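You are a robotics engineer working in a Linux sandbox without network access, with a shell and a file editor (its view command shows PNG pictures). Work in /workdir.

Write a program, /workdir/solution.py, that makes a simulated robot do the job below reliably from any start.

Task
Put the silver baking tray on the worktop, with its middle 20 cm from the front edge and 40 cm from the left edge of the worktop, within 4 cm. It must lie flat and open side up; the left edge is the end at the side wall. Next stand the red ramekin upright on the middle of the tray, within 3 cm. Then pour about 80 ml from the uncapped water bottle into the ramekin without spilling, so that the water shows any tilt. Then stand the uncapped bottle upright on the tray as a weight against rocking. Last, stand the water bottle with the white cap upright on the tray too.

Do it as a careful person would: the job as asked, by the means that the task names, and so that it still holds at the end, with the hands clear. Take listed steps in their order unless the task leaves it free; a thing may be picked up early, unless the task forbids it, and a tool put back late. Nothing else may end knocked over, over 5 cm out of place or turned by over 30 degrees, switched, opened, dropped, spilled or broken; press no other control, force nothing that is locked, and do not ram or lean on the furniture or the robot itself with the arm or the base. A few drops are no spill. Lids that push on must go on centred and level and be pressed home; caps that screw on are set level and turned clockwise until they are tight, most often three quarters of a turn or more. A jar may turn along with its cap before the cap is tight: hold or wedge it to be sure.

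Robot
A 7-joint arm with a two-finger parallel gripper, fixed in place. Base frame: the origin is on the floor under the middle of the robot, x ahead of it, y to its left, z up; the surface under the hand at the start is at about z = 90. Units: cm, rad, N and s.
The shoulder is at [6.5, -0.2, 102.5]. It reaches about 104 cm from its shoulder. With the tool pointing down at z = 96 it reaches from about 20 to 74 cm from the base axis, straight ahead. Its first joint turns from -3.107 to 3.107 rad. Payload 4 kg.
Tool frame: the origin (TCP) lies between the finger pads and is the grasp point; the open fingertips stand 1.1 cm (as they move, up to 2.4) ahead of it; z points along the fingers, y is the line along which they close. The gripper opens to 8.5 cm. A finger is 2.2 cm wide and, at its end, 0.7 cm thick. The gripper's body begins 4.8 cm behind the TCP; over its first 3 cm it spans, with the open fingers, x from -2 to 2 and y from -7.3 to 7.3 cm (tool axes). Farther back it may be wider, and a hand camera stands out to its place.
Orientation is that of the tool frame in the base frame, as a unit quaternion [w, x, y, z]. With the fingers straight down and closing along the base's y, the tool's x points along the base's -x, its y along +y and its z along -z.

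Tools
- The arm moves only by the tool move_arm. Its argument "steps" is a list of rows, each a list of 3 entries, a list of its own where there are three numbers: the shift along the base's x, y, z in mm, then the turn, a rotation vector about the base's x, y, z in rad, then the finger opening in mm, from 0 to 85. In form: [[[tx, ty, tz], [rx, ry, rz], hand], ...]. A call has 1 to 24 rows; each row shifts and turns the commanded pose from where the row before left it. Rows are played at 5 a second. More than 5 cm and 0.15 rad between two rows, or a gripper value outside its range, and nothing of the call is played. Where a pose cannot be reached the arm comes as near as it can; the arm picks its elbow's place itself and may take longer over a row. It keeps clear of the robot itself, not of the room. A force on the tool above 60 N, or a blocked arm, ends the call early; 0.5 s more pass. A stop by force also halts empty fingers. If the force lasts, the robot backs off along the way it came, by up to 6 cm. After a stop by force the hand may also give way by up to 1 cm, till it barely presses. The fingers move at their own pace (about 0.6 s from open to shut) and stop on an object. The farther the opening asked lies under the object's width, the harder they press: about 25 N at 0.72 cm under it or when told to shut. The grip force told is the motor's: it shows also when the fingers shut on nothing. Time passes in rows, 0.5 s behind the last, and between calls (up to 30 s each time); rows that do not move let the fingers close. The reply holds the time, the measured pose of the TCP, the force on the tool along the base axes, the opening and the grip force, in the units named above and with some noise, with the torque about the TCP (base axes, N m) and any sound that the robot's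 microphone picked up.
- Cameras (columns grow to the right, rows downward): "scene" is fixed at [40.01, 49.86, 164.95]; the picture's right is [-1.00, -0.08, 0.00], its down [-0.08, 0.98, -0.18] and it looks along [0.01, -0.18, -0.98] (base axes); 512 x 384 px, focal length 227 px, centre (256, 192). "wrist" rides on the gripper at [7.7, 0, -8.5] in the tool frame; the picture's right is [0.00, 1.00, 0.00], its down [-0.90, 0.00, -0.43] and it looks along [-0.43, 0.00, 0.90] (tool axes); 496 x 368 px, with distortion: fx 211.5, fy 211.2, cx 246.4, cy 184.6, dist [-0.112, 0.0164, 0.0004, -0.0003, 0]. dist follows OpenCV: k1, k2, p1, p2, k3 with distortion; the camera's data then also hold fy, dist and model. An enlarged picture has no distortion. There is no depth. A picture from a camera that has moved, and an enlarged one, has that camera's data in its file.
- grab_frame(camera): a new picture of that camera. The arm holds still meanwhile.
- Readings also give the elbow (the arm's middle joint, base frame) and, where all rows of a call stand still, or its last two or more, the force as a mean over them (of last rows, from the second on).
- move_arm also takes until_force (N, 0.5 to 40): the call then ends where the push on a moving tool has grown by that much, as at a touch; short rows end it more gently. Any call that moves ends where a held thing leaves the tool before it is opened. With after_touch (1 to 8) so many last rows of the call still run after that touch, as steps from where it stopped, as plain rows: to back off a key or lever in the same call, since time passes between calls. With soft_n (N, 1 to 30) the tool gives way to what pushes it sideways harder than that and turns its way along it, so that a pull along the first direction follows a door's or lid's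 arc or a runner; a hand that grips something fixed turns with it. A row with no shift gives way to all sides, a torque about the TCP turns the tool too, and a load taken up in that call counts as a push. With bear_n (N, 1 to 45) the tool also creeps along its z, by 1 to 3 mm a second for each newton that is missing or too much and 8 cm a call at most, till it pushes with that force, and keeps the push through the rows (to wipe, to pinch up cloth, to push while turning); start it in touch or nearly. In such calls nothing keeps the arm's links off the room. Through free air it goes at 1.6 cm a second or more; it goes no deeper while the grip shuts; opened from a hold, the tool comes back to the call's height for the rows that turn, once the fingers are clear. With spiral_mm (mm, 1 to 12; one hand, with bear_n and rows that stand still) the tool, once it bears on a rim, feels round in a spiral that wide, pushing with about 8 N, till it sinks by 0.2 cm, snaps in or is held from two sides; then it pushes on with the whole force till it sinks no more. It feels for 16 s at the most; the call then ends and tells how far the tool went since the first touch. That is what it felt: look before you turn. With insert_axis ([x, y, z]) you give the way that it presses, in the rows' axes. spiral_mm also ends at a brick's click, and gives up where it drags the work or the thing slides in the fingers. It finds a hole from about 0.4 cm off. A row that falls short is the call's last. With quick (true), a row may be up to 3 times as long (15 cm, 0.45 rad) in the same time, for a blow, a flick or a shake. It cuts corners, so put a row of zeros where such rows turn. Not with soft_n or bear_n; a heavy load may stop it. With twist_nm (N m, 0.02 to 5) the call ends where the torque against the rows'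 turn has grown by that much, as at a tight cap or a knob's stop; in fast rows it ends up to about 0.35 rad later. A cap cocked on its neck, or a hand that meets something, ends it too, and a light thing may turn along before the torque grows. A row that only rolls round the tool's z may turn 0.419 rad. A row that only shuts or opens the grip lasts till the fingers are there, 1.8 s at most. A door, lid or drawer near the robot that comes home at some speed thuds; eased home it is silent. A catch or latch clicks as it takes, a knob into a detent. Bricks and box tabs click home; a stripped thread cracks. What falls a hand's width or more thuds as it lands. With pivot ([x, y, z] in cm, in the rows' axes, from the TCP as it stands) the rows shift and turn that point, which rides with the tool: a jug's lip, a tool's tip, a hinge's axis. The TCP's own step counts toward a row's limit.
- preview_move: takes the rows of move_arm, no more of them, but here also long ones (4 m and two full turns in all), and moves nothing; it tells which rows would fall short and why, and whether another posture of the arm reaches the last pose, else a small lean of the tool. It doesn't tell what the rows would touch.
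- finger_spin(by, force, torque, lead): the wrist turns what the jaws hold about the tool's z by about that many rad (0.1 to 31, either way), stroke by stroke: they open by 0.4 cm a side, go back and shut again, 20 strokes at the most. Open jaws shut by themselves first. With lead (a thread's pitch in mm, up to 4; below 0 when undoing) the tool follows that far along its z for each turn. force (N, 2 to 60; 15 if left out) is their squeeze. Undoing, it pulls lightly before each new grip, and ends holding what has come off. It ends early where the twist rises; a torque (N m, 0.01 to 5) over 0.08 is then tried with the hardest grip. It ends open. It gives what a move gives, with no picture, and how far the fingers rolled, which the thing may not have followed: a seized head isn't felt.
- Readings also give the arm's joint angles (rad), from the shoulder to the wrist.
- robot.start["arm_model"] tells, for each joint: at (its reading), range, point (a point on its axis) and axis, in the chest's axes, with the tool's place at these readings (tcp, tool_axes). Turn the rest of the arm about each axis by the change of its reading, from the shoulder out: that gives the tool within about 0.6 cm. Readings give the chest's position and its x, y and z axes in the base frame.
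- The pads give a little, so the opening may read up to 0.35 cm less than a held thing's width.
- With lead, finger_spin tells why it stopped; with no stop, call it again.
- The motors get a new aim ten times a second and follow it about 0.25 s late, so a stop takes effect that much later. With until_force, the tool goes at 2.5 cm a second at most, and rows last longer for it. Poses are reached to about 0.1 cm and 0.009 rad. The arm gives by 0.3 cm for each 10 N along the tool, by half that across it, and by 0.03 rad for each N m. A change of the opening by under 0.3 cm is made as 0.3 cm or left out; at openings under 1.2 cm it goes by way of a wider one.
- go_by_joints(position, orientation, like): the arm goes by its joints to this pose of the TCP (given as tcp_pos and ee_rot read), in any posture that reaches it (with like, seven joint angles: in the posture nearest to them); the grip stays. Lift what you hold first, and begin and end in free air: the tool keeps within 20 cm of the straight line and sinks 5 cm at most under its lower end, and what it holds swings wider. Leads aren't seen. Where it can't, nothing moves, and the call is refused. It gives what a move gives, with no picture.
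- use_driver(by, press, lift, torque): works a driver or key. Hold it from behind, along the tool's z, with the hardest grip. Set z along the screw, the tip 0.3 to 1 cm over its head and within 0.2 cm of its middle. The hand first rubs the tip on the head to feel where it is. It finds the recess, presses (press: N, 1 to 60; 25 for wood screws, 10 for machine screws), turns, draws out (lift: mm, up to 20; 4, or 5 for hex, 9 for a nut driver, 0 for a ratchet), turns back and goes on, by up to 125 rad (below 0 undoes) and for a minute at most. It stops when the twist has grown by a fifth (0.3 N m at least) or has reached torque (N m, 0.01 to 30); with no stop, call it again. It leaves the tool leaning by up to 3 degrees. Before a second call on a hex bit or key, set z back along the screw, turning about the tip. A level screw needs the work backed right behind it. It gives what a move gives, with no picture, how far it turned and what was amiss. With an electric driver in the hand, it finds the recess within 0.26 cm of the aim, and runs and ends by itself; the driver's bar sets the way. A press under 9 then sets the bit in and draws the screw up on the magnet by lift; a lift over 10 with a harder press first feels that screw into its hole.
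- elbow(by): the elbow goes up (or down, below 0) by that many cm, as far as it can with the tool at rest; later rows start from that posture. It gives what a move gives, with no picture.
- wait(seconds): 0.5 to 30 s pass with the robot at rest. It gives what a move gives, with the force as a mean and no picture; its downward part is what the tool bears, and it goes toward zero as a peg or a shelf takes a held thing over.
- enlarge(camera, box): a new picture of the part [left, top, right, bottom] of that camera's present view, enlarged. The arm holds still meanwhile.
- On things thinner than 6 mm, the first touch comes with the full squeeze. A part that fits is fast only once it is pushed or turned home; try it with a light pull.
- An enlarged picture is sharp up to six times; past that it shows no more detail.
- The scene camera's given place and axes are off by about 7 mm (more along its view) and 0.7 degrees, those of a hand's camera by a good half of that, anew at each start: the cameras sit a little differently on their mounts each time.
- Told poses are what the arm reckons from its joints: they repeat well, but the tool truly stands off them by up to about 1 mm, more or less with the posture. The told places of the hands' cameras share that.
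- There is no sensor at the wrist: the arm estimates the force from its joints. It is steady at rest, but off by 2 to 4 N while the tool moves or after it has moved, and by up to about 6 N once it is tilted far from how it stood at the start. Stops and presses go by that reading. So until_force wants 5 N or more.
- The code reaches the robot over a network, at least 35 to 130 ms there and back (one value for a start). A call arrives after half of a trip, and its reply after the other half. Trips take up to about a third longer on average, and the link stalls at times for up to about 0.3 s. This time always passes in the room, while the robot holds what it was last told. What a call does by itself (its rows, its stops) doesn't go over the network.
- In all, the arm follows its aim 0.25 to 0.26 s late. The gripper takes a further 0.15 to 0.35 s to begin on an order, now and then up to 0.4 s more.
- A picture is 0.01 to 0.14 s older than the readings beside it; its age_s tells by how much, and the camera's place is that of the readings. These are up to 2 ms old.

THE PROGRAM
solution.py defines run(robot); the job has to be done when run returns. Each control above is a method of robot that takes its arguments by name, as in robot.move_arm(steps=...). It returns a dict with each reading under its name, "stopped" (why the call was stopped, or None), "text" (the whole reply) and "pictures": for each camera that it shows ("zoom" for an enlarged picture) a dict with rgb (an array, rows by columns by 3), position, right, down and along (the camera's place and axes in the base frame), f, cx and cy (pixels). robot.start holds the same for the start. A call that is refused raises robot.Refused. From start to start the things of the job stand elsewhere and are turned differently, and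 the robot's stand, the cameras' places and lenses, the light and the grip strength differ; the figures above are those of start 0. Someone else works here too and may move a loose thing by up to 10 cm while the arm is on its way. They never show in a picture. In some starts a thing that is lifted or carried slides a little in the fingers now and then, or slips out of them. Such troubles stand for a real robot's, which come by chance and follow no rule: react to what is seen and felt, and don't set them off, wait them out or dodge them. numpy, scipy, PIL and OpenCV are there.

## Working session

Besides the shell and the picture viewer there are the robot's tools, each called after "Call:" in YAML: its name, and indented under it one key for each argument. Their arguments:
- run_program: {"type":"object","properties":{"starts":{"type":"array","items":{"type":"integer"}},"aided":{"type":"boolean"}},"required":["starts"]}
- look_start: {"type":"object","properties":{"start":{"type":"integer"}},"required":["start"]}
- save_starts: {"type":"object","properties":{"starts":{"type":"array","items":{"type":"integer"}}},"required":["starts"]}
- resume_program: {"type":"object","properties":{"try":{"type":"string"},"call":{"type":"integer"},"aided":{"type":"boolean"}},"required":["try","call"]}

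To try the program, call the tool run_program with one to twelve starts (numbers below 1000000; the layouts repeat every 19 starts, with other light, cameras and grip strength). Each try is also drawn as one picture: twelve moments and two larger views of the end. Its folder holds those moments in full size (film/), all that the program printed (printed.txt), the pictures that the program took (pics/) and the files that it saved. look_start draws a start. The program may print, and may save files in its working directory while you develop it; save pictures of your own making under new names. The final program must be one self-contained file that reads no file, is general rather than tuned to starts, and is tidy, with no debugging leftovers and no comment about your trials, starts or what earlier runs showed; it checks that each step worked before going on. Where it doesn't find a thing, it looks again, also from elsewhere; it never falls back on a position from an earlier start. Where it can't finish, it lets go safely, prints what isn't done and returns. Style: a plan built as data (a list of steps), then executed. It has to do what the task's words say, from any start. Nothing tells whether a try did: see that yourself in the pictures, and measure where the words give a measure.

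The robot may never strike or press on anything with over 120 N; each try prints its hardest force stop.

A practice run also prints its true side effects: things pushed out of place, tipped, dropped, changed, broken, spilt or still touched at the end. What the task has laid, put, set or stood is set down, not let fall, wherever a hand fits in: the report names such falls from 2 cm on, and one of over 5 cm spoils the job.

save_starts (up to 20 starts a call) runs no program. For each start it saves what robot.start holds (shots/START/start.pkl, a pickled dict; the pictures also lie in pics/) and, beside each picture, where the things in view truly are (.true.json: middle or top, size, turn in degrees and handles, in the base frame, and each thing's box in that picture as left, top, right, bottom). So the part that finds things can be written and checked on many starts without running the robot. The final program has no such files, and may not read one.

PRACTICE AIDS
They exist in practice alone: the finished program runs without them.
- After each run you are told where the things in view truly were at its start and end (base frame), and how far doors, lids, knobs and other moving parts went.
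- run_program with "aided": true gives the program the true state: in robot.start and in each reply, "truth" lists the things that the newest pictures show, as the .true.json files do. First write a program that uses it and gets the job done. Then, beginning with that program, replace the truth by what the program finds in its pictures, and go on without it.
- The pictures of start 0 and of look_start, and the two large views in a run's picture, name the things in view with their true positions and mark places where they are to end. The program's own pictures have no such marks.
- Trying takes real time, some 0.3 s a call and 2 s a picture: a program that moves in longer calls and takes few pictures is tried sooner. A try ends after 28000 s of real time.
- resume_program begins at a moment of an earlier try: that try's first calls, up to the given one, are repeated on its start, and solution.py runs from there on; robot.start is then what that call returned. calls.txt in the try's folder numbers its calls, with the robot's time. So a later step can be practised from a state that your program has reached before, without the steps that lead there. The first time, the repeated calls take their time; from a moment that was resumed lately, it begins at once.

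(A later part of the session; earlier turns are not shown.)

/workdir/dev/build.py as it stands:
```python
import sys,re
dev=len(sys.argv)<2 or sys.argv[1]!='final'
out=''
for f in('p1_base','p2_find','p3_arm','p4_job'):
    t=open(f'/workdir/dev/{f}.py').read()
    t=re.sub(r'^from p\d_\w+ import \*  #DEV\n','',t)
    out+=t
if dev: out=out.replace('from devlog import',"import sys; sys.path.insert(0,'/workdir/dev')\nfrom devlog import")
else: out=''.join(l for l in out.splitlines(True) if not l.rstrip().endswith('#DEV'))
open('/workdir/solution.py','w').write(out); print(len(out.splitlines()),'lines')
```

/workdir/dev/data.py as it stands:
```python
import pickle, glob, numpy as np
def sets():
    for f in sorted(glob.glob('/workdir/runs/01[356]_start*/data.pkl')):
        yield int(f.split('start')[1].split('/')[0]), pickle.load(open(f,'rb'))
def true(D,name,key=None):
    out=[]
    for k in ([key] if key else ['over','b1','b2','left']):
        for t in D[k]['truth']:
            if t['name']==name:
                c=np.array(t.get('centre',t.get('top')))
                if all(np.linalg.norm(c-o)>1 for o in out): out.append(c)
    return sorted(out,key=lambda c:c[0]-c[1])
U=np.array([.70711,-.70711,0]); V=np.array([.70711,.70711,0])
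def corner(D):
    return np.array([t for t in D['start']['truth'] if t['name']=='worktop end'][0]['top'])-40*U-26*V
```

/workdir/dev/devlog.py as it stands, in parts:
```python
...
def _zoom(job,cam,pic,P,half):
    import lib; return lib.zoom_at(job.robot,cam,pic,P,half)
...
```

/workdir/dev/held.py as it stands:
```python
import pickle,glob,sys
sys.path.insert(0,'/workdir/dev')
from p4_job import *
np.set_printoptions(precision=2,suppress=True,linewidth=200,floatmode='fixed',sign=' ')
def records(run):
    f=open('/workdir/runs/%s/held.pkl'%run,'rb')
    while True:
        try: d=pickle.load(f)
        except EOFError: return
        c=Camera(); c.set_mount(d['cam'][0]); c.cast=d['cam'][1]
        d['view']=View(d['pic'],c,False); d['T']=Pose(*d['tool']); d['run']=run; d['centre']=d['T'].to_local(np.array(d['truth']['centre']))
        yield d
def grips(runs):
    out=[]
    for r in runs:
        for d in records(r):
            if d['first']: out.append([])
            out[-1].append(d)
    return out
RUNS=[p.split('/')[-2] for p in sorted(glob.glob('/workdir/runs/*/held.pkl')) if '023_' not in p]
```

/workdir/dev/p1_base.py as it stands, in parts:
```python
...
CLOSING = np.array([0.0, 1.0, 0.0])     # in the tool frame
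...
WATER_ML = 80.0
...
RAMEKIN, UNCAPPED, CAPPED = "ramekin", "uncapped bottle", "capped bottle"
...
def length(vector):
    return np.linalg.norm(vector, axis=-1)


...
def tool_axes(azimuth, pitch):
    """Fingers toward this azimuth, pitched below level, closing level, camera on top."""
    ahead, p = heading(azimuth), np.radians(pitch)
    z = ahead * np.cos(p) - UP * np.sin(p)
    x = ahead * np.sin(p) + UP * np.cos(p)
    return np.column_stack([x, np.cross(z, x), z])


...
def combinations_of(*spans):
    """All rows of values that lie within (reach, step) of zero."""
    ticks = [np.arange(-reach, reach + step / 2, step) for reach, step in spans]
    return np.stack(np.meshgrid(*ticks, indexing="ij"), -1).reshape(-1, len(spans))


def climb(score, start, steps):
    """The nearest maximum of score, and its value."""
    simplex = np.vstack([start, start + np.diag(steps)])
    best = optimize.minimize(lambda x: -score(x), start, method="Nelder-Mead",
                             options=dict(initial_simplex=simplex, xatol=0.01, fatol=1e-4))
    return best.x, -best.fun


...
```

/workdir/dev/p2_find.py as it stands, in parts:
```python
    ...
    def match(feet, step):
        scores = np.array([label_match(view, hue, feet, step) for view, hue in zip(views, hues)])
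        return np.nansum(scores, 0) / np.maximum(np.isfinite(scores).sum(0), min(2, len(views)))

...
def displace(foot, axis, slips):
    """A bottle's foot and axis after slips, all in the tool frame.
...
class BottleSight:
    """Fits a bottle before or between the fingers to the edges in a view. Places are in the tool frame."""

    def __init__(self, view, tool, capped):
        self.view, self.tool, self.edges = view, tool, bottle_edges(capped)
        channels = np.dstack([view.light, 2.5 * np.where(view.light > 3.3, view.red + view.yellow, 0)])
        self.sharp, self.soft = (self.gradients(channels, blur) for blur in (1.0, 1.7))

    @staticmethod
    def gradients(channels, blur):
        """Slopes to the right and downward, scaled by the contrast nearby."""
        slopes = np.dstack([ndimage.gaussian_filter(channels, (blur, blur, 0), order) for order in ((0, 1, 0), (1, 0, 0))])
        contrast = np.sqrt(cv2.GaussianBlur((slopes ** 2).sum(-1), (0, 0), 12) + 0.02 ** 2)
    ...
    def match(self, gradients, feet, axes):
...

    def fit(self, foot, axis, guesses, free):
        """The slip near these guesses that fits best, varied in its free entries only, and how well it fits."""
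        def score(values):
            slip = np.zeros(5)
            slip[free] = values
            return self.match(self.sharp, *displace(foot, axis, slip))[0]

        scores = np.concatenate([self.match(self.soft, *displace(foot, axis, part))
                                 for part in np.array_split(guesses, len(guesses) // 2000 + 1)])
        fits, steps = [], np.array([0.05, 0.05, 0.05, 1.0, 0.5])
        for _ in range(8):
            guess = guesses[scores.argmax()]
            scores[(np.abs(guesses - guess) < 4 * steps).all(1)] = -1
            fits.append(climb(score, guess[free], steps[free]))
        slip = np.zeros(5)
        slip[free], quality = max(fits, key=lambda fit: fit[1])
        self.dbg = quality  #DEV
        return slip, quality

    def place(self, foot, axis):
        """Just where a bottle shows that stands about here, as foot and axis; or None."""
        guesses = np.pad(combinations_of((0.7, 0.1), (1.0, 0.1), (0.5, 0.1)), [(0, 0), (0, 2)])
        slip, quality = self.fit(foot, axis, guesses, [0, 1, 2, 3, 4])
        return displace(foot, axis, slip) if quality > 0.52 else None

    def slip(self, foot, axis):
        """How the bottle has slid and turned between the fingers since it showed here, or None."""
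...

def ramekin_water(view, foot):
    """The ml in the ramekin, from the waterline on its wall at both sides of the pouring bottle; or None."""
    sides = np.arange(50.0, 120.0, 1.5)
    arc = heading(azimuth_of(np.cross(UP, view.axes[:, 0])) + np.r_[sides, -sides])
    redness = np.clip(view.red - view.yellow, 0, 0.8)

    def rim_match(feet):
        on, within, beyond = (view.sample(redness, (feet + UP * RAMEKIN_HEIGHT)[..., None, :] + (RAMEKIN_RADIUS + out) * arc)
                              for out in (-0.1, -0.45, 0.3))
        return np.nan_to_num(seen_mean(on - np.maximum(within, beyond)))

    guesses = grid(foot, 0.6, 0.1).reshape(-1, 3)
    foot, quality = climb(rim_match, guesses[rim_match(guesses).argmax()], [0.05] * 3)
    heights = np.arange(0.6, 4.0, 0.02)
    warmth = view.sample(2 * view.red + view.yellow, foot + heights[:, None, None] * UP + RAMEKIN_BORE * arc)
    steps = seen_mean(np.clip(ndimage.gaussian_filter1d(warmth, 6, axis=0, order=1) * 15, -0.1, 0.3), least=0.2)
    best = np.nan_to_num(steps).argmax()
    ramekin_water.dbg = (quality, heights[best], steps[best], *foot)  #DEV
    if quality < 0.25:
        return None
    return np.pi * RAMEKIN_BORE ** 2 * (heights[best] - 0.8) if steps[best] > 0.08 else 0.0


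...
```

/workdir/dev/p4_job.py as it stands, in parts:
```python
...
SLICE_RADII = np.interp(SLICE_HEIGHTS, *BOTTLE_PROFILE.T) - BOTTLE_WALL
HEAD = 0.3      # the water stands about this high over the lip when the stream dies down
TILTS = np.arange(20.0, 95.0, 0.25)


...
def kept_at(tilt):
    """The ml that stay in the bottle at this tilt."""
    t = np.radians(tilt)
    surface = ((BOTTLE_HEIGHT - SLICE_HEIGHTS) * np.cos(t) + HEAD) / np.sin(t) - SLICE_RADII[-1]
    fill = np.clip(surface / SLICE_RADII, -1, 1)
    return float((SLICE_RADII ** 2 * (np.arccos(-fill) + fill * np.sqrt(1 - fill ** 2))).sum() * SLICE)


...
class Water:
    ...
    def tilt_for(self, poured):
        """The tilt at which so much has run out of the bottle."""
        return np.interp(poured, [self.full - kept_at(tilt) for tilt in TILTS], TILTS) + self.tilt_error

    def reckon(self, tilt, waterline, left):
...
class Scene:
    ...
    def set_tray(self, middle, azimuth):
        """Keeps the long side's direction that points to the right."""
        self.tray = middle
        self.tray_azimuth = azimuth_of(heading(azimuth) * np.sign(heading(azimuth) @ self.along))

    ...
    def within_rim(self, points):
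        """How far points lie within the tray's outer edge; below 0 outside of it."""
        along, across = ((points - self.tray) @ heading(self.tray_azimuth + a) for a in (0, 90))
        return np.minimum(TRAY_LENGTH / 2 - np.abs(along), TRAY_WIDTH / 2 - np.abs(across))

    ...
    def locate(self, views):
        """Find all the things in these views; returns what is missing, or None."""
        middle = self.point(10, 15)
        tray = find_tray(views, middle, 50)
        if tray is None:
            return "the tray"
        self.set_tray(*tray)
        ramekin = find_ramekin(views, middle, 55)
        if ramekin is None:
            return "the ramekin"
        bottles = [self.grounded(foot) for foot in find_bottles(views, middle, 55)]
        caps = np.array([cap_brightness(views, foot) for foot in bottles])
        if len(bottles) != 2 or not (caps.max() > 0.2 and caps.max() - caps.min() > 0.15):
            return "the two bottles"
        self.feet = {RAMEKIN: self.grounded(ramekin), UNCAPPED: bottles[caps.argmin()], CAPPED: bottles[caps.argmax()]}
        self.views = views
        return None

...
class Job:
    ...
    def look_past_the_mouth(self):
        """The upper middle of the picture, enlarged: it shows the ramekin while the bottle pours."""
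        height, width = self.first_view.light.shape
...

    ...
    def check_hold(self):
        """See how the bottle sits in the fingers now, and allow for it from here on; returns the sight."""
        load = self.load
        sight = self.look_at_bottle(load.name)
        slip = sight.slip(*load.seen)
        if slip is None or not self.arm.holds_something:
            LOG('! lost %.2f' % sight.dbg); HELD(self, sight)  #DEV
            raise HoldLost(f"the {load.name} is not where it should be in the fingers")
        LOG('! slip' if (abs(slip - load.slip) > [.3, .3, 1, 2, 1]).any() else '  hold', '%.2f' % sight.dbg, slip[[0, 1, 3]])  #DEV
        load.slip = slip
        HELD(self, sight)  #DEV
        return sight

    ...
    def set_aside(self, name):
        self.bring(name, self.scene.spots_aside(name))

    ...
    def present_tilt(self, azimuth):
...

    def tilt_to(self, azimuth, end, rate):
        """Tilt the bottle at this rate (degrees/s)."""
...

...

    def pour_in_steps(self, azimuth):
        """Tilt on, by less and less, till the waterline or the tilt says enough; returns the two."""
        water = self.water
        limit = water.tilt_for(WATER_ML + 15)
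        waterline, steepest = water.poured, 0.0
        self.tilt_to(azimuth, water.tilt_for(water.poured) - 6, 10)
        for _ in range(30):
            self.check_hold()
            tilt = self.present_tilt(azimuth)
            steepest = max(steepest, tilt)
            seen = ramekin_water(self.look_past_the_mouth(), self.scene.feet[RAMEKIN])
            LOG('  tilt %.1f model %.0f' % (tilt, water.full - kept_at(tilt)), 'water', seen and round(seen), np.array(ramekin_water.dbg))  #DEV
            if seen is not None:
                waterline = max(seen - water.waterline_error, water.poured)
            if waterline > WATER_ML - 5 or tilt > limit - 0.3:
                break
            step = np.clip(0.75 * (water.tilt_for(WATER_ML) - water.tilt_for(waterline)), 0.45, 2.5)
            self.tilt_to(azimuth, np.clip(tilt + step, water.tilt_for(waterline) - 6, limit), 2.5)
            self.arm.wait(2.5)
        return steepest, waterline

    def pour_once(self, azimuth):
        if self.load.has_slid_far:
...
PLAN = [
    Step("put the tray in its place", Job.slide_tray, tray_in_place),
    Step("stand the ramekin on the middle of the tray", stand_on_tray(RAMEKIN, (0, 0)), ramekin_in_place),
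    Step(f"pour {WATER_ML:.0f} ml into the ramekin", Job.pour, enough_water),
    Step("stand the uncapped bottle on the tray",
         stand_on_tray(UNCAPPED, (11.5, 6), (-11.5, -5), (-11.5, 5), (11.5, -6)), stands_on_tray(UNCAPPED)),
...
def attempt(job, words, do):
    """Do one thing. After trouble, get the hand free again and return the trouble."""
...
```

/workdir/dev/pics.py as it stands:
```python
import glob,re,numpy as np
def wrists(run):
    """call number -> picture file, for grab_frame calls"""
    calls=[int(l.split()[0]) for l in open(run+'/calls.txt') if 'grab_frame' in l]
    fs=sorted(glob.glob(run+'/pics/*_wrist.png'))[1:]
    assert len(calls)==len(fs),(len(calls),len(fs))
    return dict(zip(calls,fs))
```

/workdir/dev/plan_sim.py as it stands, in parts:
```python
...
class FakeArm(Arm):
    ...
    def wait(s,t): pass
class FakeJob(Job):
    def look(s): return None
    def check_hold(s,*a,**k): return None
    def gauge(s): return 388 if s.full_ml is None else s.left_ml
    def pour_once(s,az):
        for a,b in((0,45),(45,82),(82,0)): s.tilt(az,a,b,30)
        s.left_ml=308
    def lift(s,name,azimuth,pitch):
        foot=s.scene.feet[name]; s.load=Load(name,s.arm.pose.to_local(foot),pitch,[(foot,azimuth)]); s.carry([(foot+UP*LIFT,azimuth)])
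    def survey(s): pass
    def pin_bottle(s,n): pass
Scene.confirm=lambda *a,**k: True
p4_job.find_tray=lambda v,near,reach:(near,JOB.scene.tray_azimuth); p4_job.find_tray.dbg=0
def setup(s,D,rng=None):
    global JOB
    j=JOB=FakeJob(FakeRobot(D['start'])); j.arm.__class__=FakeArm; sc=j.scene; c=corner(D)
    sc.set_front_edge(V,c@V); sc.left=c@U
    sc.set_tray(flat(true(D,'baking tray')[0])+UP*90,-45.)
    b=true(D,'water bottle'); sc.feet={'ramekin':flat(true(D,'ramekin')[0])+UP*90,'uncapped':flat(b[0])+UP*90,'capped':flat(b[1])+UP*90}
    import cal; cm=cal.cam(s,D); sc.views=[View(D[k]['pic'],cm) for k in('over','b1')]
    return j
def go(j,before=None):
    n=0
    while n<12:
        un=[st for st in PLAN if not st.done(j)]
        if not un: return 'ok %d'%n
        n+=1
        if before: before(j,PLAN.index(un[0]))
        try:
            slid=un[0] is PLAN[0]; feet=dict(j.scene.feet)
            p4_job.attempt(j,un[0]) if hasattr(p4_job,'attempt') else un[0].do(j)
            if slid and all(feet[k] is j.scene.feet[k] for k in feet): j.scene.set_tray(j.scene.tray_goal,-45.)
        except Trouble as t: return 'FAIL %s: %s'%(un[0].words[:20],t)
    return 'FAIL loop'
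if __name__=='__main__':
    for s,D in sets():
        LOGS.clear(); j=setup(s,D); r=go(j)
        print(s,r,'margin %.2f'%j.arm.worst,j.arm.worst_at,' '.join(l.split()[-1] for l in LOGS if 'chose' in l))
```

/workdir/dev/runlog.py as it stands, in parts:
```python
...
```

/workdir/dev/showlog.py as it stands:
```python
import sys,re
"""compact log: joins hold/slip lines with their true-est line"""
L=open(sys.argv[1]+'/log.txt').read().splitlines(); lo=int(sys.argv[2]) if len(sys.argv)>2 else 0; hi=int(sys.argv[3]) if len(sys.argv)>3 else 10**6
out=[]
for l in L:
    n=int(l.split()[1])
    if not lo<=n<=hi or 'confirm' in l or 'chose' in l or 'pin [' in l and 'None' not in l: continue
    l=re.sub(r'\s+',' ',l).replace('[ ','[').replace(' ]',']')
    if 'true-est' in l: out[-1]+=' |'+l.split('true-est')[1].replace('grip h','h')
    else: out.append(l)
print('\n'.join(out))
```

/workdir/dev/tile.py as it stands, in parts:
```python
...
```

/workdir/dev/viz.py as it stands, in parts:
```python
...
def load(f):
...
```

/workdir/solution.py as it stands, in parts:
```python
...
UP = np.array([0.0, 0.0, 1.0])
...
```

```bash
cd /workdir/dev; python3 - <<'E'
p='p4_job.py'; t=open(p).read()
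t=t.replace('''TILTS = np.arange(20.0, 95.0, 0.25)
''','')
t=t.replace('''        return np.interp(poured, [self.full - kept_at(tilt) for tilt in TILTS], TILTS) + self.tilt_error
''','''        tilts = np.arange(20.0, 95.0)
        return np.interp(poured, [self.full - kept_at(tilt) for tilt in tilts], tilts) + self.tilt_error
''')
open(p,'w').write(t)
p='plan_sim.py'; t=open(p).read()
a=t.index('class FakeJob'); b=t.index('Scene.confirm=')
t=t[:a]+'''class FakeJob(Job):
    def look(s): return None
    def check_hold(s,*a,**k): return None
    def gauge(s): return 400
    def pour_once(s,az):
        for b in(45,82,0): s.tilt_to(az,b,30)
        s.water.poured=80
    def survey(s): pass
    def pin_bottle(s,n): pass
FakeArm.holds_something=True
'''+t[b:]
t=t.replace("'uncapped':","UNCAPPED:").replace("'capped':","CAPPED:")
a=t.index('def go(')
t=t[:a]+'''def go(j,before=None):
    n=0; notes=[]
    while n<14:
        un=[st for st in PLAN if not st.done(j)]
        if not un: return 'ok %d %s'%(n,notes)
        n+=1
        if before: before(j,PLAN.index(un[0]))
        tr=attempt(j,un[0].words,un[0].do)
        if tr is None and un[0] is PLAN[0]: j.scene.set_tray(j.scene.tray_goal,-45.)
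        if tr: notes.append('%s/%s'%(tr,getattr(tr,'by',0)))
        if isinstance(tr,Blocked) and tr.by and j.scene.within_rim(j.scene.feet[tr.by])<4:
            t2=attempt(j,'aside',lambda _:j.set_aside(tr.by)); notes.append('aside: %s'%t2)
    return 'FAIL %s'%notes[:3]
p4_job.print=lambda *a:0
if __name__=='__main__':
    for s,D in sets():
        LOGS.clear(); j=setup(s,D); r=go(j)
        print(s,r,'margin %.2f'%j.arm.worst,j.arm.worst_at,' '.join(l.split()[-1] for l in LOGS if 'chose' in l))
'''
open(p,'w').write(t)
E
time python3 plan_sim.py
```

```text
38 ok 5 [] margin 0.19 withdraw 0.35 1.00 0.63 1.00 1.00 1.00 1.00 1.00
39 ok 5 [] margin 0.23 withdraw 0.64 1.00 0.75 1.00 1.00 1.00 1.00 0.97
40 ok 5 [] margin 0.21 take_bottle 1.00 1.00 0.97 0.71 1.00 1.00 1.00 0.79
41 ok 5 [] margin 0.23 withdraw 0.64 1.00 0.75 0.57 0.61 1.00 1.00 0.97
42 ok 5 [] margin 0.12 withdraw 0.73 1.00 0.40 1.00 1.00 1.00 1.00 1.00
43 ok 5 [] margin 0.19 withdraw 0.75 1.00 0.63 1.00 1.00 1.00 1.00 1.00
44 ok 5 [] margin 0.23 withdraw 0.70 1.00 0.75 0.83 1.00 1.00 1.00 0.96
45 ok 5 [] margin 0.12 withdraw 0.72 1.00 0.39 1.00 1.00 1.00 1.00 1.00
46 ok 5 [] margin 0.22 withdraw 1.00 1.00 1.00 0.98 1.00 1.00 1.00 0.73
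47 ok 5 [] margin 0.23 withdraw 0.63 1.00 0.75 1.00 1.00 1.00 1.00 0.96
48 ok 5 [] margin 0.26 withdraw 0.52 1.00 0.87 0.67 1.00 1.00 1.00 0.91
49 ok 5 [] margin 0.26 withdraw 0.41 1.00 0.87 0.89 1.00 1.00 1.00 0.91
50 ok 5 [] margin 0.23 withdraw 0.48 1.00 0.75 0.96 1.00 1.00 1.00 0.97
51 ok 5 [] margin 0.17 withdraw 0.62 1.00 0.58 1.00 1.00 1.00 1.00 1.00
52 ok 5 [] margin 0.12 withdraw 0.73 1.00 0.40 1.00 1.00 1.00 1.00 1.00
53 ok 5 [] margin 0.22 withdraw 0.69 1.00 0.75 0.97 1.00 1.00 1.00 0.97
54 ok 5 [] margin 0.16 withdraw 1.00 1.00 0.54 0.25 0.81 0.79 1.00 0.78
55 ok 5 [] margin 0.26 withdraw 0.76 1.00 0.87 0.87 1.00 1.00 1.00 0.91
56 ok 5 [] margin 0.23 withdraw 0.76 1.00 0.75 1.00 1.00 1.00 1.00 0.97
real	1m9.071s
user	1m8.625s
sys	0m0.294s
```

```bash
cd /workdir; python3 dev/build.py; python3 -c "import solution"
```

```text
1465 lines
```

Call:
run_program:
  starts: [60]
  aided: true

```text
start 60: the program ran to its end; ended at 347 s after 162 calls; force stops 0; side effects: none; picture: runs/028_start60/film.png
truly, at the start (base frame, cm): baking tray middle [47.9, 48.2, 90.9], turned 134.0 degrees; worktop end top [28.3, 53.8, 90.0], turned -45.0 degrees; ramekin middle [36.3, 18.7, 92.3], turned 39.0 degrees; baking sheet top [47.9, 48.2, 90.4], turned 134.0 degrees; water bottle middle [46.7, 14.2, 99.6], turned -45.0 degrees; water bottle middle [53.7, 18.7, 99.6], turned -42.0 degrees; bottle cap middle [53.7, 18.7, 108.9], turned -42.0 degrees; bottle cap middle [62.2, -5.6, 90.7], turned -45.0 degrees
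truly, at the end (base frame, cm): baking tray middle [24.2, 49.5, 90.9], turned 135.0 degrees; worktop end top [28.3, 53.8, 90.0], turned -45.0 degrees; ramekin middle [24.1, 49.1, 92.7], turned 39.0 degrees; baking sheet top [24.2, 49.5, 90.4], turned 135.0 degrees; water bottle middle [36.5, 45.2, 100.0], turned -16.0 degrees; water bottle middle [28.4, 36.4, 100.0], turned -1.0 degrees; bottle cap middle [28.4, 36.4, 109.3], turned -1.0 degrees; dial middle [-4.3, 63.6, 94.8], turned to 0.0 degrees (shut 0.0, open 355.0)
truly, parts that move: dial turns from 0 (shut) to 355 (open) degrees: 0 at the start, 0 to 0 on the way, 0 at the end; top tool unit drawer slides from 0 (shut) to 475 (open) mm: 0 at the start, 0 to 0 on the way, 0 at the end; microwave timer dial turns from 0 (shut) to 300 (open) degrees: 0 at the start, 0 to 0 on the way, 0 at the end; microwave power dial turns from 0 (shut) to 180 (open) degrees: 180 at the start, 180 to 180 on the way, 180 at the end
! slip 0.67 [ 0.02 -0.05  1.02]
poured: tilt 79.4 gives 69, waterline 96, bottle 92
```

```bash
cd /workdir; ls runs | tail -3; python3 dev/showlog.py runs/028_start60; cat runs/028_start60/printed.txt
```

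```text
026_start65
027_start65
028_start60
 18 7 worktop [-18.02 63.69 90.] 44.830408143779565 (169, np.float64(0.0780363061543099), array([0.21, 0.24, -0.24, 0.07, 0.21, -0.23]))
 32 11 survey 2 tray [47.91 47.68] -46.6 [36.25 18.57] [46.61 14.] [53.74 18.58] [0.66 0.63] 0.32
 32 11 put the tray in its place
 46 16 pinch 1.12
 62 23 true move baking tray [47.9 48.2 90.9] -> [24.2 49.5 90.9] tilt 0 tcp [26.3 23.37 126.98]
 70 25 survey 2 tray [24.2 49.13] -45.5 [36.28 18.55] [46.68 13.97] [53.7 18.48] [0.66 0.64] 0.33
 70 25 stand the ramekin on the middle of the tray
 84 32 pinch 0.71
 95 36 set down 6 [0.03 0.02 0.03] [1.2, 0.2, -2.3]
 105 41 true move ramekin [36.3 18.7 92.3] -> [24.1 49.1 92.7] tilt 0 tcp [26.31 23.33 126.96]
 112 43 survey 2 tray [24.19 49.17] -45.5 [24.1 49.28] [46.55 14.02] [53.7 18.57] [0.67 0.64] 0.28
 112 43 pour 80 ml into the ramekin
 121 53 pin 0.77 [0.23 -0.05 0.01]
 123 55 pin 0.72 [0.1 0.03 -0.01]
 125 57 pin 0.68 [0.21 0. -0.01]
 128 58 grip 57.0 6.04 12.4
 132 60 grip 55.5 5.97 19.7
 132 61 pin 0.78 [0.01 0.1 -0.03] | [0.05 0.1 0.02] tilt 0 est 0.2 h 9.0
 134 63 hold 0.77 [0. -0. 0.01] | [-0.04 0.13 0.02] tilt 0 est 0.0 h 9.0
 139 65 hold 0.76 [0. -0. -0.02] | [-0.02 0.13 0.02] tilt 0 est 0.0 h 9.0
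 139 65 level 14.58 399 ml 277/20
 145 67 hold 0.74 [-0. -0. -0.04] | [-0.01 0.11 0.07] tilt 0 est 0.0 h 9.1
 149 69 hold 0.72 [-0.01 -0.01 -0.08] | [0.04 0.07 0.08] tilt 0 est 0.5 h 9.1
 153 71 hold 0.76 [0. -0.01 -0.09] | [-0.03 0.09 -0.02] tilt 0 est 0.5 h 9.0
 157 73 hold 0.74 [0. -0.01 -0.12] | [0.04 0.12 -0.02] tilt 0 est 0.0 h 9.0
 163 75 hold 0.78 [0. -0. 0.18] | [-0.01 0.08 0.03] tilt 45 est 44.7 h 9.0
 163 75 ramekin [-0.18 -0.18 0.] 0.84
 168 77 hold 0.71 [-0. -0. -0.03] | [0.02 0.06 0.] tilt 66 est 66.0 h 9.1
 168 78 tilt 66.1 model -23 water 0.0 [0.77 0.86 0.04 23.99 49.09 90.41]
 176 81 hold 0.64 [-0.01 -0.02 -0.25] | [0.06 0.05 0.04] tilt 69 est 68.8 h 9.1
 176 82 tilt 68.8 model -14 water 0.0 [0.79 0.84 0.04 24.02 49.09 90.43]
 184 85 hold 0.63 [-0. -0.04 -0.27] | [0.01 -0.02 -0.02] tilt 71 est 71.3 h 9.1
 184 86 tilt 71.2 model -4 water 0.0 [0.8 0.78 0.03 24.03 49.09 90.44]
 192 89 hold 0.65 [-0.03 -0.05 -0.73] | [0.02 0.07 -0.03] tilt 73 est 74.2 h 9.1
 192 90 tilt 74.3 model 15 water 0.0 [0.8 0.8 0.05 24.02 49.13 90.44]
 199 93 hold 0.63 [-0.05 -0.08 -1.11] | [0.09 0.03 -0.] tilt 76 est 77.2 h 9.1
 199 94 tilt 77.1 model 39 water 26 [0.8 1.36 0.08 24.03 49.09 90.42]
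 207 97 ! slip 0.67 [0.02 -0.05 1.02] | [-0.09 0.1 0.02] tilt 78 est 77.4 h 9.0
 207 98 tilt 77.3 model 41 water 50 [0.8 1.88 0.14 24.03 49.1 90.43]
 215 101 hold 0.67 [0.02 -0.05 1.01] | [-0.05 0.12 0.] tilt 80 est 79.0 h 9.0
 215 102 tilt 78.9 model 62 water 75 [0.8 2.42 0.16 24.04 49.08 90.43]
 222 105 hold 0.67 [0.02 -0.05 0.91] | [0.01 0.12 0.02] tilt 80 est 79.5 h 9.0
 222 106 tilt 79.4 model 69 water 96 [0.8 2.88 0.17 24.02 49.1 90.43]
 234 111 hold 0.75 [0. 0.01 0.07] | [0.04 0.08 -0.02] tilt 1 est 0.9 h 9.0
 234 111 level 11.24 308 ml 211/109
 234 111 poured: tilt 79.4 gives 69, waterline 96, bottle 92
 234 111 stand the uncapped bottle on the tray
 239 113 hold 0.76 [0.01 0.01 0.12] | [-0.01 0.03 -0.] tilt 0 est 0.0 h 9.0
 243 115 hold 0.72 [0. 0. -0.08] | [0.07 0.1 0.05] tilt 0 est 0.3 h 9.0
 250 116 set down 6 [0.01 0.02 -0.03] [-0.1, 0.9, -2.5]
 263 121 true move water bottle [36.6 45.1 103.7] -> [36.5 45.2 100.] tilt 0 tcp [26.3 23.32 126.98]
 270 123 survey 2 tray [24.18 49.13] -45.3 [24.09 49.26] [36.57 45.41] [53.64 18.57] [0.79 0.74] 0.29
 270 123 stand the capped bottle on the tray
 280 133 pin 0.72 [0.23 0.07 0.02]
 282 135 pin 0.70 [0.08 0.02 0.01]
 284 137 pin 0.67 [0.21 -0.02 -0.]
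 287 138 grip 57.0 6.04 12.5
 290 140 grip 55.6 5.97 16.6
 290 141 pin 0.72 [0.01 0.15 -0.02] | [-0.03 0.1 0.03] tilt 0 est 0.1 h 9.0
 293 143 hold 0.73 [-0.01 -0. -0.09] | [0.07 0.06 0.08] tilt 0 est 0.0 h 9.0
 300 145 hold 0.75 [-0.01 -0.01 -0.09] | [0.05 0.08 0.06] tilt 0 est 0.0 h 9.0
 304 147 hold 0.72 [-0.01 -0. -0.14] | [0.01 0.12 0.1] tilt 0 est 0.7 h 9.0
 308 149 hold 0.74 [-0.01 -0.01 -0.24] | [0.01 0.09 0.07] tilt 0 est 0.0 h 9.0
 312 151 hold 0.71 [-0.01 -0.01 -0.22] | [-0.01 0.08 0.12] tilt 0 est 0.4 h 9.0
 319 152 set down 6 [0.09 0.01 0.] [0.9, -0.1, -6.4]
 332 157 true move water bottle [28.4 36.4 103.7] -> [28.4 36.4 100.] tilt 0 tcp [26.33 23.36 127.02]
 340 159 survey 2 tray [24.21 49.21] -45.6 [24.14 49.16] [36.62 45.38] [28.49 36.5] [0.8 0.63] 0.30
! slip 0.67 [ 0.02 -0.05  1.02]
poured: tilt 79.4 gives 69, waterline 96, bottle 92
```

View /workdir/runs/028_start60/film.png

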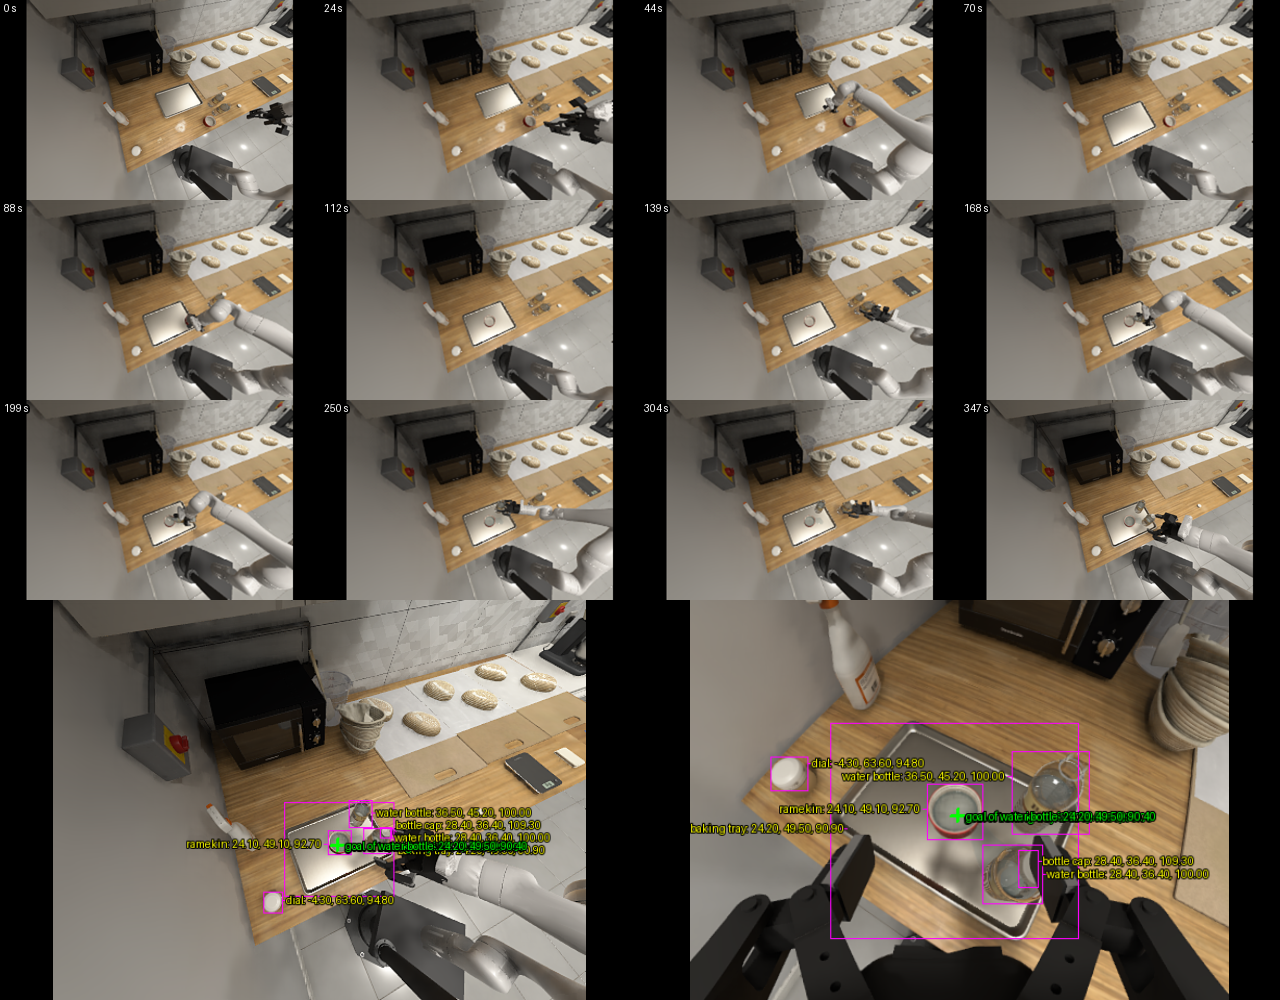

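```bash
cd /workdir; sed -n 76,112p runs/028_start60/calls.txt | cut -c1-150; cat runs/026_start65/calls.txt | tail -42 | cut -c1-120; ls runs/028_start60/pics | grep zoom
```

```text
76 168.2 s move_arm
77 168.4 s grab_frame
78 171.1 s enlarge
79 173.0 s move_arm
80 176.1 s wait
81 176.2 s grab_frame
82 178.9 s enlarge
83 180.7 s move_arm
84 183.8 s wait
85 183.9 s grab_frame
86 186.6 s enlarge
87 188.4 s move_arm
88 191.5 s wait
89 191.6 s grab_frame
90 194.4 s enlarge
91 196.2 s move_arm
92 199.3 s wait
93 199.4 s grab_frame
94 202.2 s enlarge
95 204.1 s move_arm
96 207.2 s wait
97 207.2 s grab_frame
98 210.3 s enlarge
99 211.8 s move_arm
100 214.8 s wait
101 214.9 s grab_frame
102 217.9 s enlarge
103 218.7 s move_arm
104 221.8 s wait
105 221.9 s grab_frame
106 224.6 s enlarge
107 227.1 s move_arm
108 228.7 s wait
109 232.1 s move_arm
110 234.2 s wait
111 234.2 s grab_frame
112 238.6 s move_arm
73 142.3 s grab_frame
74 143.5 s move_arm
75 143.6 s grab_frame
76 146.5 s move_arm
77 146.6 s grab_frame
78 149.4 s move_arm
79 149.4 s grab_frame
80 152.4 s move_arm
81 156.0 s wait
82 156.0 s grab_frame
83 156.1 s enlarge
84 157.4 s move_arm
85 161.0 s wait
86 161.1 s grab_frame
87 161.1 s enlarge
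88 162.5 s move_arm
89 166.0 s wait
90 166.1 s grab_frame
91 166.1 s enlarge
92 167.5 s move_arm
93 171.0 s wait
94 171.1 s grab_frame
95 171.1 s enlarge
96 172.1 s move_arm
97 175.6 s wait
98 175.7 s grab_frame
99 175.7 s enlarge
100 176.7 s move_arm
101 180.2 s wait
102 180.3 s grab_frame
103 180.3 s enlarge
104 181.3 s move_arm
105 184.9 s wait
106 184.9 s grab_frame
107 185.0 s enlarge
108 187.4 s move_arm
109 188.6 s move_arm
110 190.1 s wait
111 190.2 s grab_frame
112 193.1 s move_arm
113 195.7 s wait
114 195.7 s grab_frame
100_zoom.json
100_zoom.png
104_zoom.json
104_zoom.png
109_zoom.json
109_zoom.png
114_zoom.json
114_zoom.png
119_zoom.json
119_zoom.png
123_zoom.json
123_zoom.png
128_zoom.json
128_zoom.png
133_zoom.json
133_zoom.png
196_zoom.json
196_zoom.png
```

```bash
cd /workdir; cat > dev/w4.py <<'E'
from runlog import *
import glob,json
for run in sys.argv[1:]:
    fs=sorted(glob.glob('/workdir/runs/%s/pics/*_zoom.png'%run)); p0=None
    for f in fs:
        j=json.load(open(f[:-3]+'json')); r=np.array(j['right']); a=np.array(j['along']); ahead=np.cross(UP,r); 
        pitch=np.degrees(np.arctan2(-a[2],a@ahead/length(ahead)))
        print(f[-12:],'%.2f'%pitch,np.array(j['position']),j.get('age_s'))
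E
python3 dev/w4.py 028_start60 026_start65; cd runs/028_start60/pics; SC=0.8 python3 /workdir/dev/tile.py /tmp/a.png 2 119_zoom.png 123_zoom.png 128_zoom.png 133_zoom.png
```

```text
100_zoom.png 106.18 [  25.81   45.21  108.29] 0.028
104_zoom.png 108.74 [  25.76   45.46  107.64] 0.046
109_zoom.png 111.17 [  25.51   45.72  107.07] 0.051
114_zoom.png 113.68 [  25.51   46.00  106.48] 0.028
119_zoom.png 116.26 [  25.33   46.32  105.99] 0.039
123_zoom.png 118.59 [  25.09   46.62  105.87] 0.026
128_zoom.png 120.19 [  25.13   46.76  105.73] 0.024
133_zoom.png 120.57 [  25.13   46.74  105.65] 0.032
196_zoom.png 67.65 [  20.76   36.55  129.78] 0.043
104_zoom.png 112.35 [  25.21   39.41  106.94] 0.039
109_zoom.png 114.39 [  25.02   39.71  106.62] 0.029
113_zoom.png 116.57 [  24.98   40.01  106.15] 0.03
118_zoom.png 118.20 [  24.92   40.12  106.09] 0.03
122_zoom.png 119.48 [  24.79   40.33  106.09] 0.028
127_zoom.png 120.45 [  24.80   40.43  105.96] 0.036
131_zoom.png 121.29 [  24.65   40.52  105.96] 0.035
```

View /tmp/a.png

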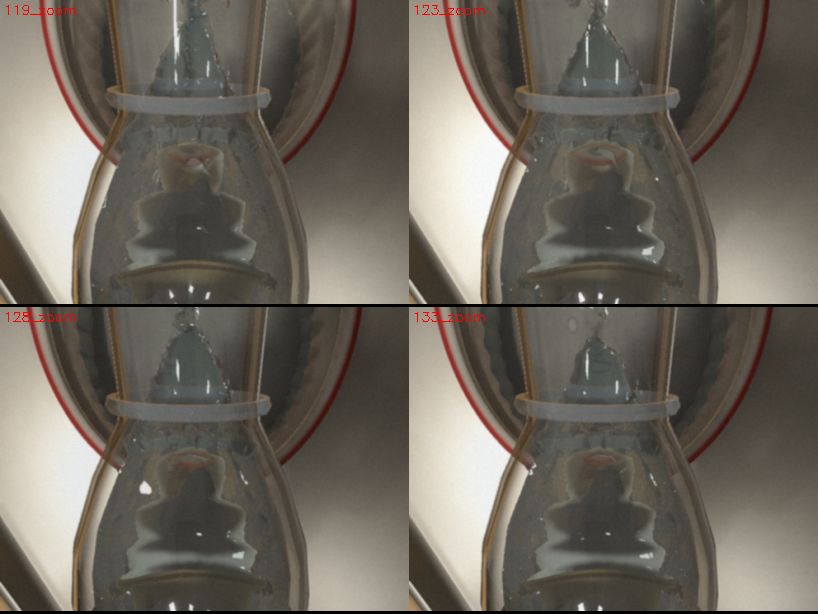

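```bash
cd /workdir
cat > dev/e10.py <<'E'
# local-first slip fit: quality of the local climb from the previous slip (and from wrong slips) against the global search
from held import *
import warnings,time; warnings.simplefilter('ignore')
from multiprocessing import Pool
def local(S,seen,s0):
    def score(v):
        s=np.zeros(5); s[[0,1,3]]=v; return S.match(S.sharp,*displace(*seen,s))[0]
    v,q=climb(score,s0[[0,1,3]],np.array([.05,.05,1.])); s=np.zeros(5); s[[0,1,3]]=v; return s,q
def one(g):
    rng=np.random.default_rng(0)
    d0=g[0]; cap=d0['name']=='capped'; ax=tool_axes(0.,15.)[2]; S=BottleSight(d0['view'],d0['T'],cap); seen=S.place(d0['foot'],ax); out=[]; s0=np.zeros(5); q0=S.dbg
    for d in g[1:]:
        t=time.time(); S=BottleSight(d['view'],d['T'],cap); t1=time.time(); sl,ql=local(S,seen,s0); t2=time.time()
        sg=S.slip(*seen); qg=S.dbg
        if sg is None: continue
        wrong=[]
        for k in range(4):
            w=sg+np.array([rng.uniform(0,1.5)*(k>0)+.2*(k==1),rng.normal(0,.4)*(k!=1),0,rng.normal(0,5)*(k!=1),0]); sw,qw=local(S,seen,w)
            if (abs(sw-sg)>[.3,.3,1,2.5,1]).any(): wrong.append(qw)
        out.append((q0,ql,qg,*(sl-sg)[[0,1,3]],t1-t,t2-t1,max(wrong,default=0),'%s %d'%(d['run'],d['n']))); s0,q0=sg,qg
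    return out
if __name__=='__main__':
    R=sum(Pool(2).map(one,grips(['025_start59','025_start60','025_start68','028_start60','024_start58']),1),[]); pickle.dump(R,open('/tmp/e10.pkl','wb'))
    A=np.array([r[:9] for r in R]); diff=(abs(A[:,3:6])>[.3,.3,2.5]).any(1)
    print(len(A),'differ',diff.sum(),'time',A[:,6:8].mean(0))
    print('same: ql-q0',np.percentile((A[:,1]-A[:,0])[~diff],[0,5,25,50]),'ql',np.percentile(A[~diff,1],[0,5,25,50]))
    for r,b in zip(R,diff):
        if b: print(r[-1],np.array(r[:6]))
    print('wrong q',np.percentile(A[:,8],[50,90,99,100]),'wrong - global',np.percentile(A[:,8]-A[:,2],[50,90,99,100]))
E
time python3 dev/e10.py
```

```text
154 differ 11 time [ 0.05  0.03]
same: ql-q0 [-0.11 -0.07 -0.03 -0.00] ql [ 0.49  0.57  0.65  0.72]
025_start59 63 [ 0.76  0.16  0.65  2.92  0.06  0.10]
025_start59 121 [ 0.77  0.46  0.74  0.21 -0.34 -4.21]
025_start59 145 [ 0.69  0.41  0.71  0.34 -0.23 -3.44]
025_start60 140 [ 0.65  0.45  0.53 -0.03 -0.40 -4.91]
025_start60 146 [ 0.53  0.49  0.53  0.37  0.22  4.75]
025_start60 148 [ 0.53  0.38  0.53 -0.34 -0.20 -4.06]
025_start68 67 [ 0.82  0.26  0.71  0.64 -0.42 -2.25]
025_start68 99 [ 0.65  0.38  0.54  0.02 -0.61 -5.89]
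025_start68 106 [ 0.54  0.29  0.79 -0.02  1.51 15.27]
025_start68 208 [ 0.70  0.19  0.61  4.12 -0.10 -0.34]
024_start58 126 [ 0.70  0.19  0.62  3.76 -0.21 -0.10]
wrong q [ 0.37  0.50  0.60  0.64] wrong - global [-0.32 -0.18 -0.08 -0.05]
real	3m23.375s
user	5m58.828s
sys	0m28.809s
```

```bash
cd /workdir/dev; python3 - <<'E'
p='p2_find.py'; t=open(p).read()
a=t.index("    def fit(self, foot, axis, guesses, free):"); b=t.index("def ramekin_water(")
t=t[:a]+'''    def refine(self, foot, axis, guess, free):
        """The best slip near the guess, varied in its free entries only, and how well it fits."""
        def filled(values):
            slip = np.zeros(5)
            slip[free] = values
            return slip

        values, quality = climb(lambda values: self.match(self.sharp, *displace(foot, axis, filled(values)))[0],
                                guess[free], self.STEPS[free])
        self.dbg = quality  #DEV
        return filled(values), quality

    def search(self, foot, axis, guesses, free):
        """Refine the most promising guesses; returns the best slip and how well it fits."""
        scores = np.concatenate([self.match(self.soft, *displace(foot, axis, part))
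                                 for part in np.array_split(guesses, len(guesses) // 2000 + 1)])
        fits = []
        for _ in range(8):
            guess = guesses[scores.argmax()]
            scores[(np.abs(guesses - guess) < 4 * self.STEPS).all(1)] = -1
            fits.append(self.refine(foot, axis, guess, free))
        self.dbg = max(fit[1] for fit in fits)  #DEV
        return max(fits, key=lambda fit: fit[1])

    def place(self, foot, axis):
        """Just where a bottle shows that stands about here, as foot and axis; or None."""
        guesses = np.pad(combinations_of((0.7, 0.1), (1.0, 0.1), (0.5, 0.1)), [(0, 0), (0, 2)])
        slip, quality = self.search(foot, axis, guesses, [0, 1, 2, 3, 4])
        return displace(foot, axis, slip) if quality > 0.52 else None

    def slip(self, foot, axis, last_slip):
        """How the bottle has slid and turned between the fingers since it showed here, or None."""
        free = [0, 1, 3]
        slip, quality = self.refine(foot, axis, last_slip, free)
        if quality < 0.6:
            guesses = combinations_of((3.0, 0.12), (2.0, 0.1), (0, 1), (20.0, 2.5), (0, 1)) - [2.64, 0, 0, 0, 0]
            between_pads = np.abs(np.cross(*displace(foot, axis, guesses)) @ CLOSING) < 2.4
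            found = self.search(foot, axis, guesses[between_pads], free)
            slip, quality = max((slip, quality), found, key=lambda fit: fit[1])
        self.dbg = quality  #DEV
        return slip if quality > 0.45 else None


'''+t[b:]
t=t.replace('''Places are in the tool frame."""

    def __init__(self, view, tool, capped):''','''Places are in the tool frame."""
    STEPS = np.array([0.05, 0.05, 0.05, 1.0, 0.5])      # a just visible change of each entry of a slip

    def __init__(self, view, tool, capped):''')
open(p,'w').write(t)

p='p4_job.py'; t=open(p).read()
t=t.replace("slip = sight.slip(*load.seen)","slip = sight.slip(*load.seen, load.slip)")
t=t.replace("HEAD = 0.3      # the water stands about this high over the lip when the stream dies down","HEAD = 0.3      # a thin stream runs while the water stands this high over the lip")
a=t.index("    def pour_in_steps("); b=t.index("    def pour_once(")
t=t[:a]+'''    def pour_in_steps(self, azimuth):
        """Keep a thin stream running till the waterline or the tilt says enough; returns the two."""
        water = self.water
        limit = water.tilt_for(WATER_ML + 15)
        waterline, steepest = water.poured, 0.0
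        self.tilt_to(azimuth, water.tilt_for(water.poured) - 5, 10)
        for _ in range(60):
            self.check_hold()
            tilt = self.present_tilt(azimuth)
            steepest = max(steepest, tilt)
            seen = ramekin_water(self.look_past_the_mouth(), self.scene.feet[RAMEKIN])
            LOG('  tilt %.1f model %.0f' % (tilt, water.full - kept_at(tilt)), 'water', seen and round(seen), np.array(ramekin_water.dbg[:3]))  #DEV
            if seen is not None:
                waterline = max(seen - water.waterline_error, water.poured)
            if waterline > WATER_ML - 4.5 or tilt > limit:
                break
            reached = water.tilt_for(waterline)
            step = np.clip((water.tilt_for(WATER_ML) - reached) / 4, 0.3, 1.0)
            self.tilt_to(azimuth, max(tilt + step, reached - 5), 5)
        return steepest, waterline

'''+t[b:]
open(p,'w').write(t)
p='e8.py'; t=open(p).read(); t=t.replace("S.slip(*seen)","S.slip(*seen,np.zeros(5))"); open(p,'w').write(t)
p='showlog.py'; t=open(p).read()
t=t.replace("""or 'pin [' in l and 'None' not in l: continue""","""or (' pin ' in l and 'None' not in l and 'ALL' not in os.environ): continue""").replace("import sys,re","import sys,re,os")
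t=t.replace("print('\\n'.join(out))","print('\\n'.join(l for l in out if 'ALL' in os.environ or not (' hold ' in l or ' grip ' in l or ' pinch ' in l or ' set down' in l or 'true move' in l and l.count('tilt 0'))))")
t=t.replace("    if 'true-est' in l: out[-1]+=","    if 'true-est' in l and ' hold ' not in out[-1] and 'slip' not in out[-1] and 'lost' not in out[-1]: continue\n    if 'true-est' in l: out[-1]+=")
open(p,'w').write(t)
E
cd ..; python3 dev/build.py; python3 -c "import solution"
```

```text
1475 lines
```

Call:
run_program:
  starts: [59]
  aided: true

```text
start 59: the program ran to its end; ended at 346 s after 223 calls; force stops 0; side effects: none; picture: runs/029_start59/film.png
truly, at the start (base frame, cm): baking tray middle [43.1, 43.2, 90.9], turned -45.0 degrees; worktop end top [24.7, 50.2, 90.0], turned -45.0 degrees; ramekin middle [39.3, 16.7, 92.3], turned 148.0 degrees; baking sheet top [43.1, 43.2, 90.4], turned -45.0 degrees; water bottle middle [43.2, 4.3, 99.6], turned -115.0 degrees; water bottle middle [56.2, 5.7, 99.6], turned 23.0 degrees
truly, at the end (base frame, cm): baking tray middle [20.5, 46.2, 90.9], turned -45.0 degrees; worktop end top [24.7, 50.2, 90.0], turned -45.0 degrees; ramekin middle [20.5, 45.9, 92.7], turned 150.0 degrees; baking sheet top [20.5, 46.2, 90.4], turned -45.0 degrees; water bottle middle [32.8, 42.2, 100.0], turned -75.0 degrees; water bottle middle [25.0, 33.1, 100.0], turned 70.0 degrees; bottle cap middle [25.0, 33.1, 109.3], turned 70.0 degrees; dial middle [-7.8, 60.1, 94.8], turned to 0.0 degrees (shut 0.0, open 355.0); kitchen timer middle [-7.8, 60.1, 91.7], turned -30.0 degrees
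truly, parts that move: dial turns from 0 (shut) to 355 (open) degrees: 0 at the start, 0 to 0 on the way, 0 at the end; top tool unit drawer slides from 0 (shut) to 475 (open) mm: 0 at the start, 0 to 0 on the way, 0 at the end; microwave timer dial turns from 0 (shut) to 300 (open) degrees: 0 at the start, 0 to 0 on the way, 0 at the end; microwave power dial turns from 0 (shut) to 180 (open) degrees: 180 at the start, 180 to 180 on the way, 180 at the end
poured: tilt 80.6 gives 88, waterline 82, bottle 84
! slip 0.72 [-0.29  0.28  1.9 ]
! slip 0.52 [-2.67  0.06 -0.15]
Could not yet stand the capped bottle on the tray: the capped bottle slid in the fingers as it was lifted
```

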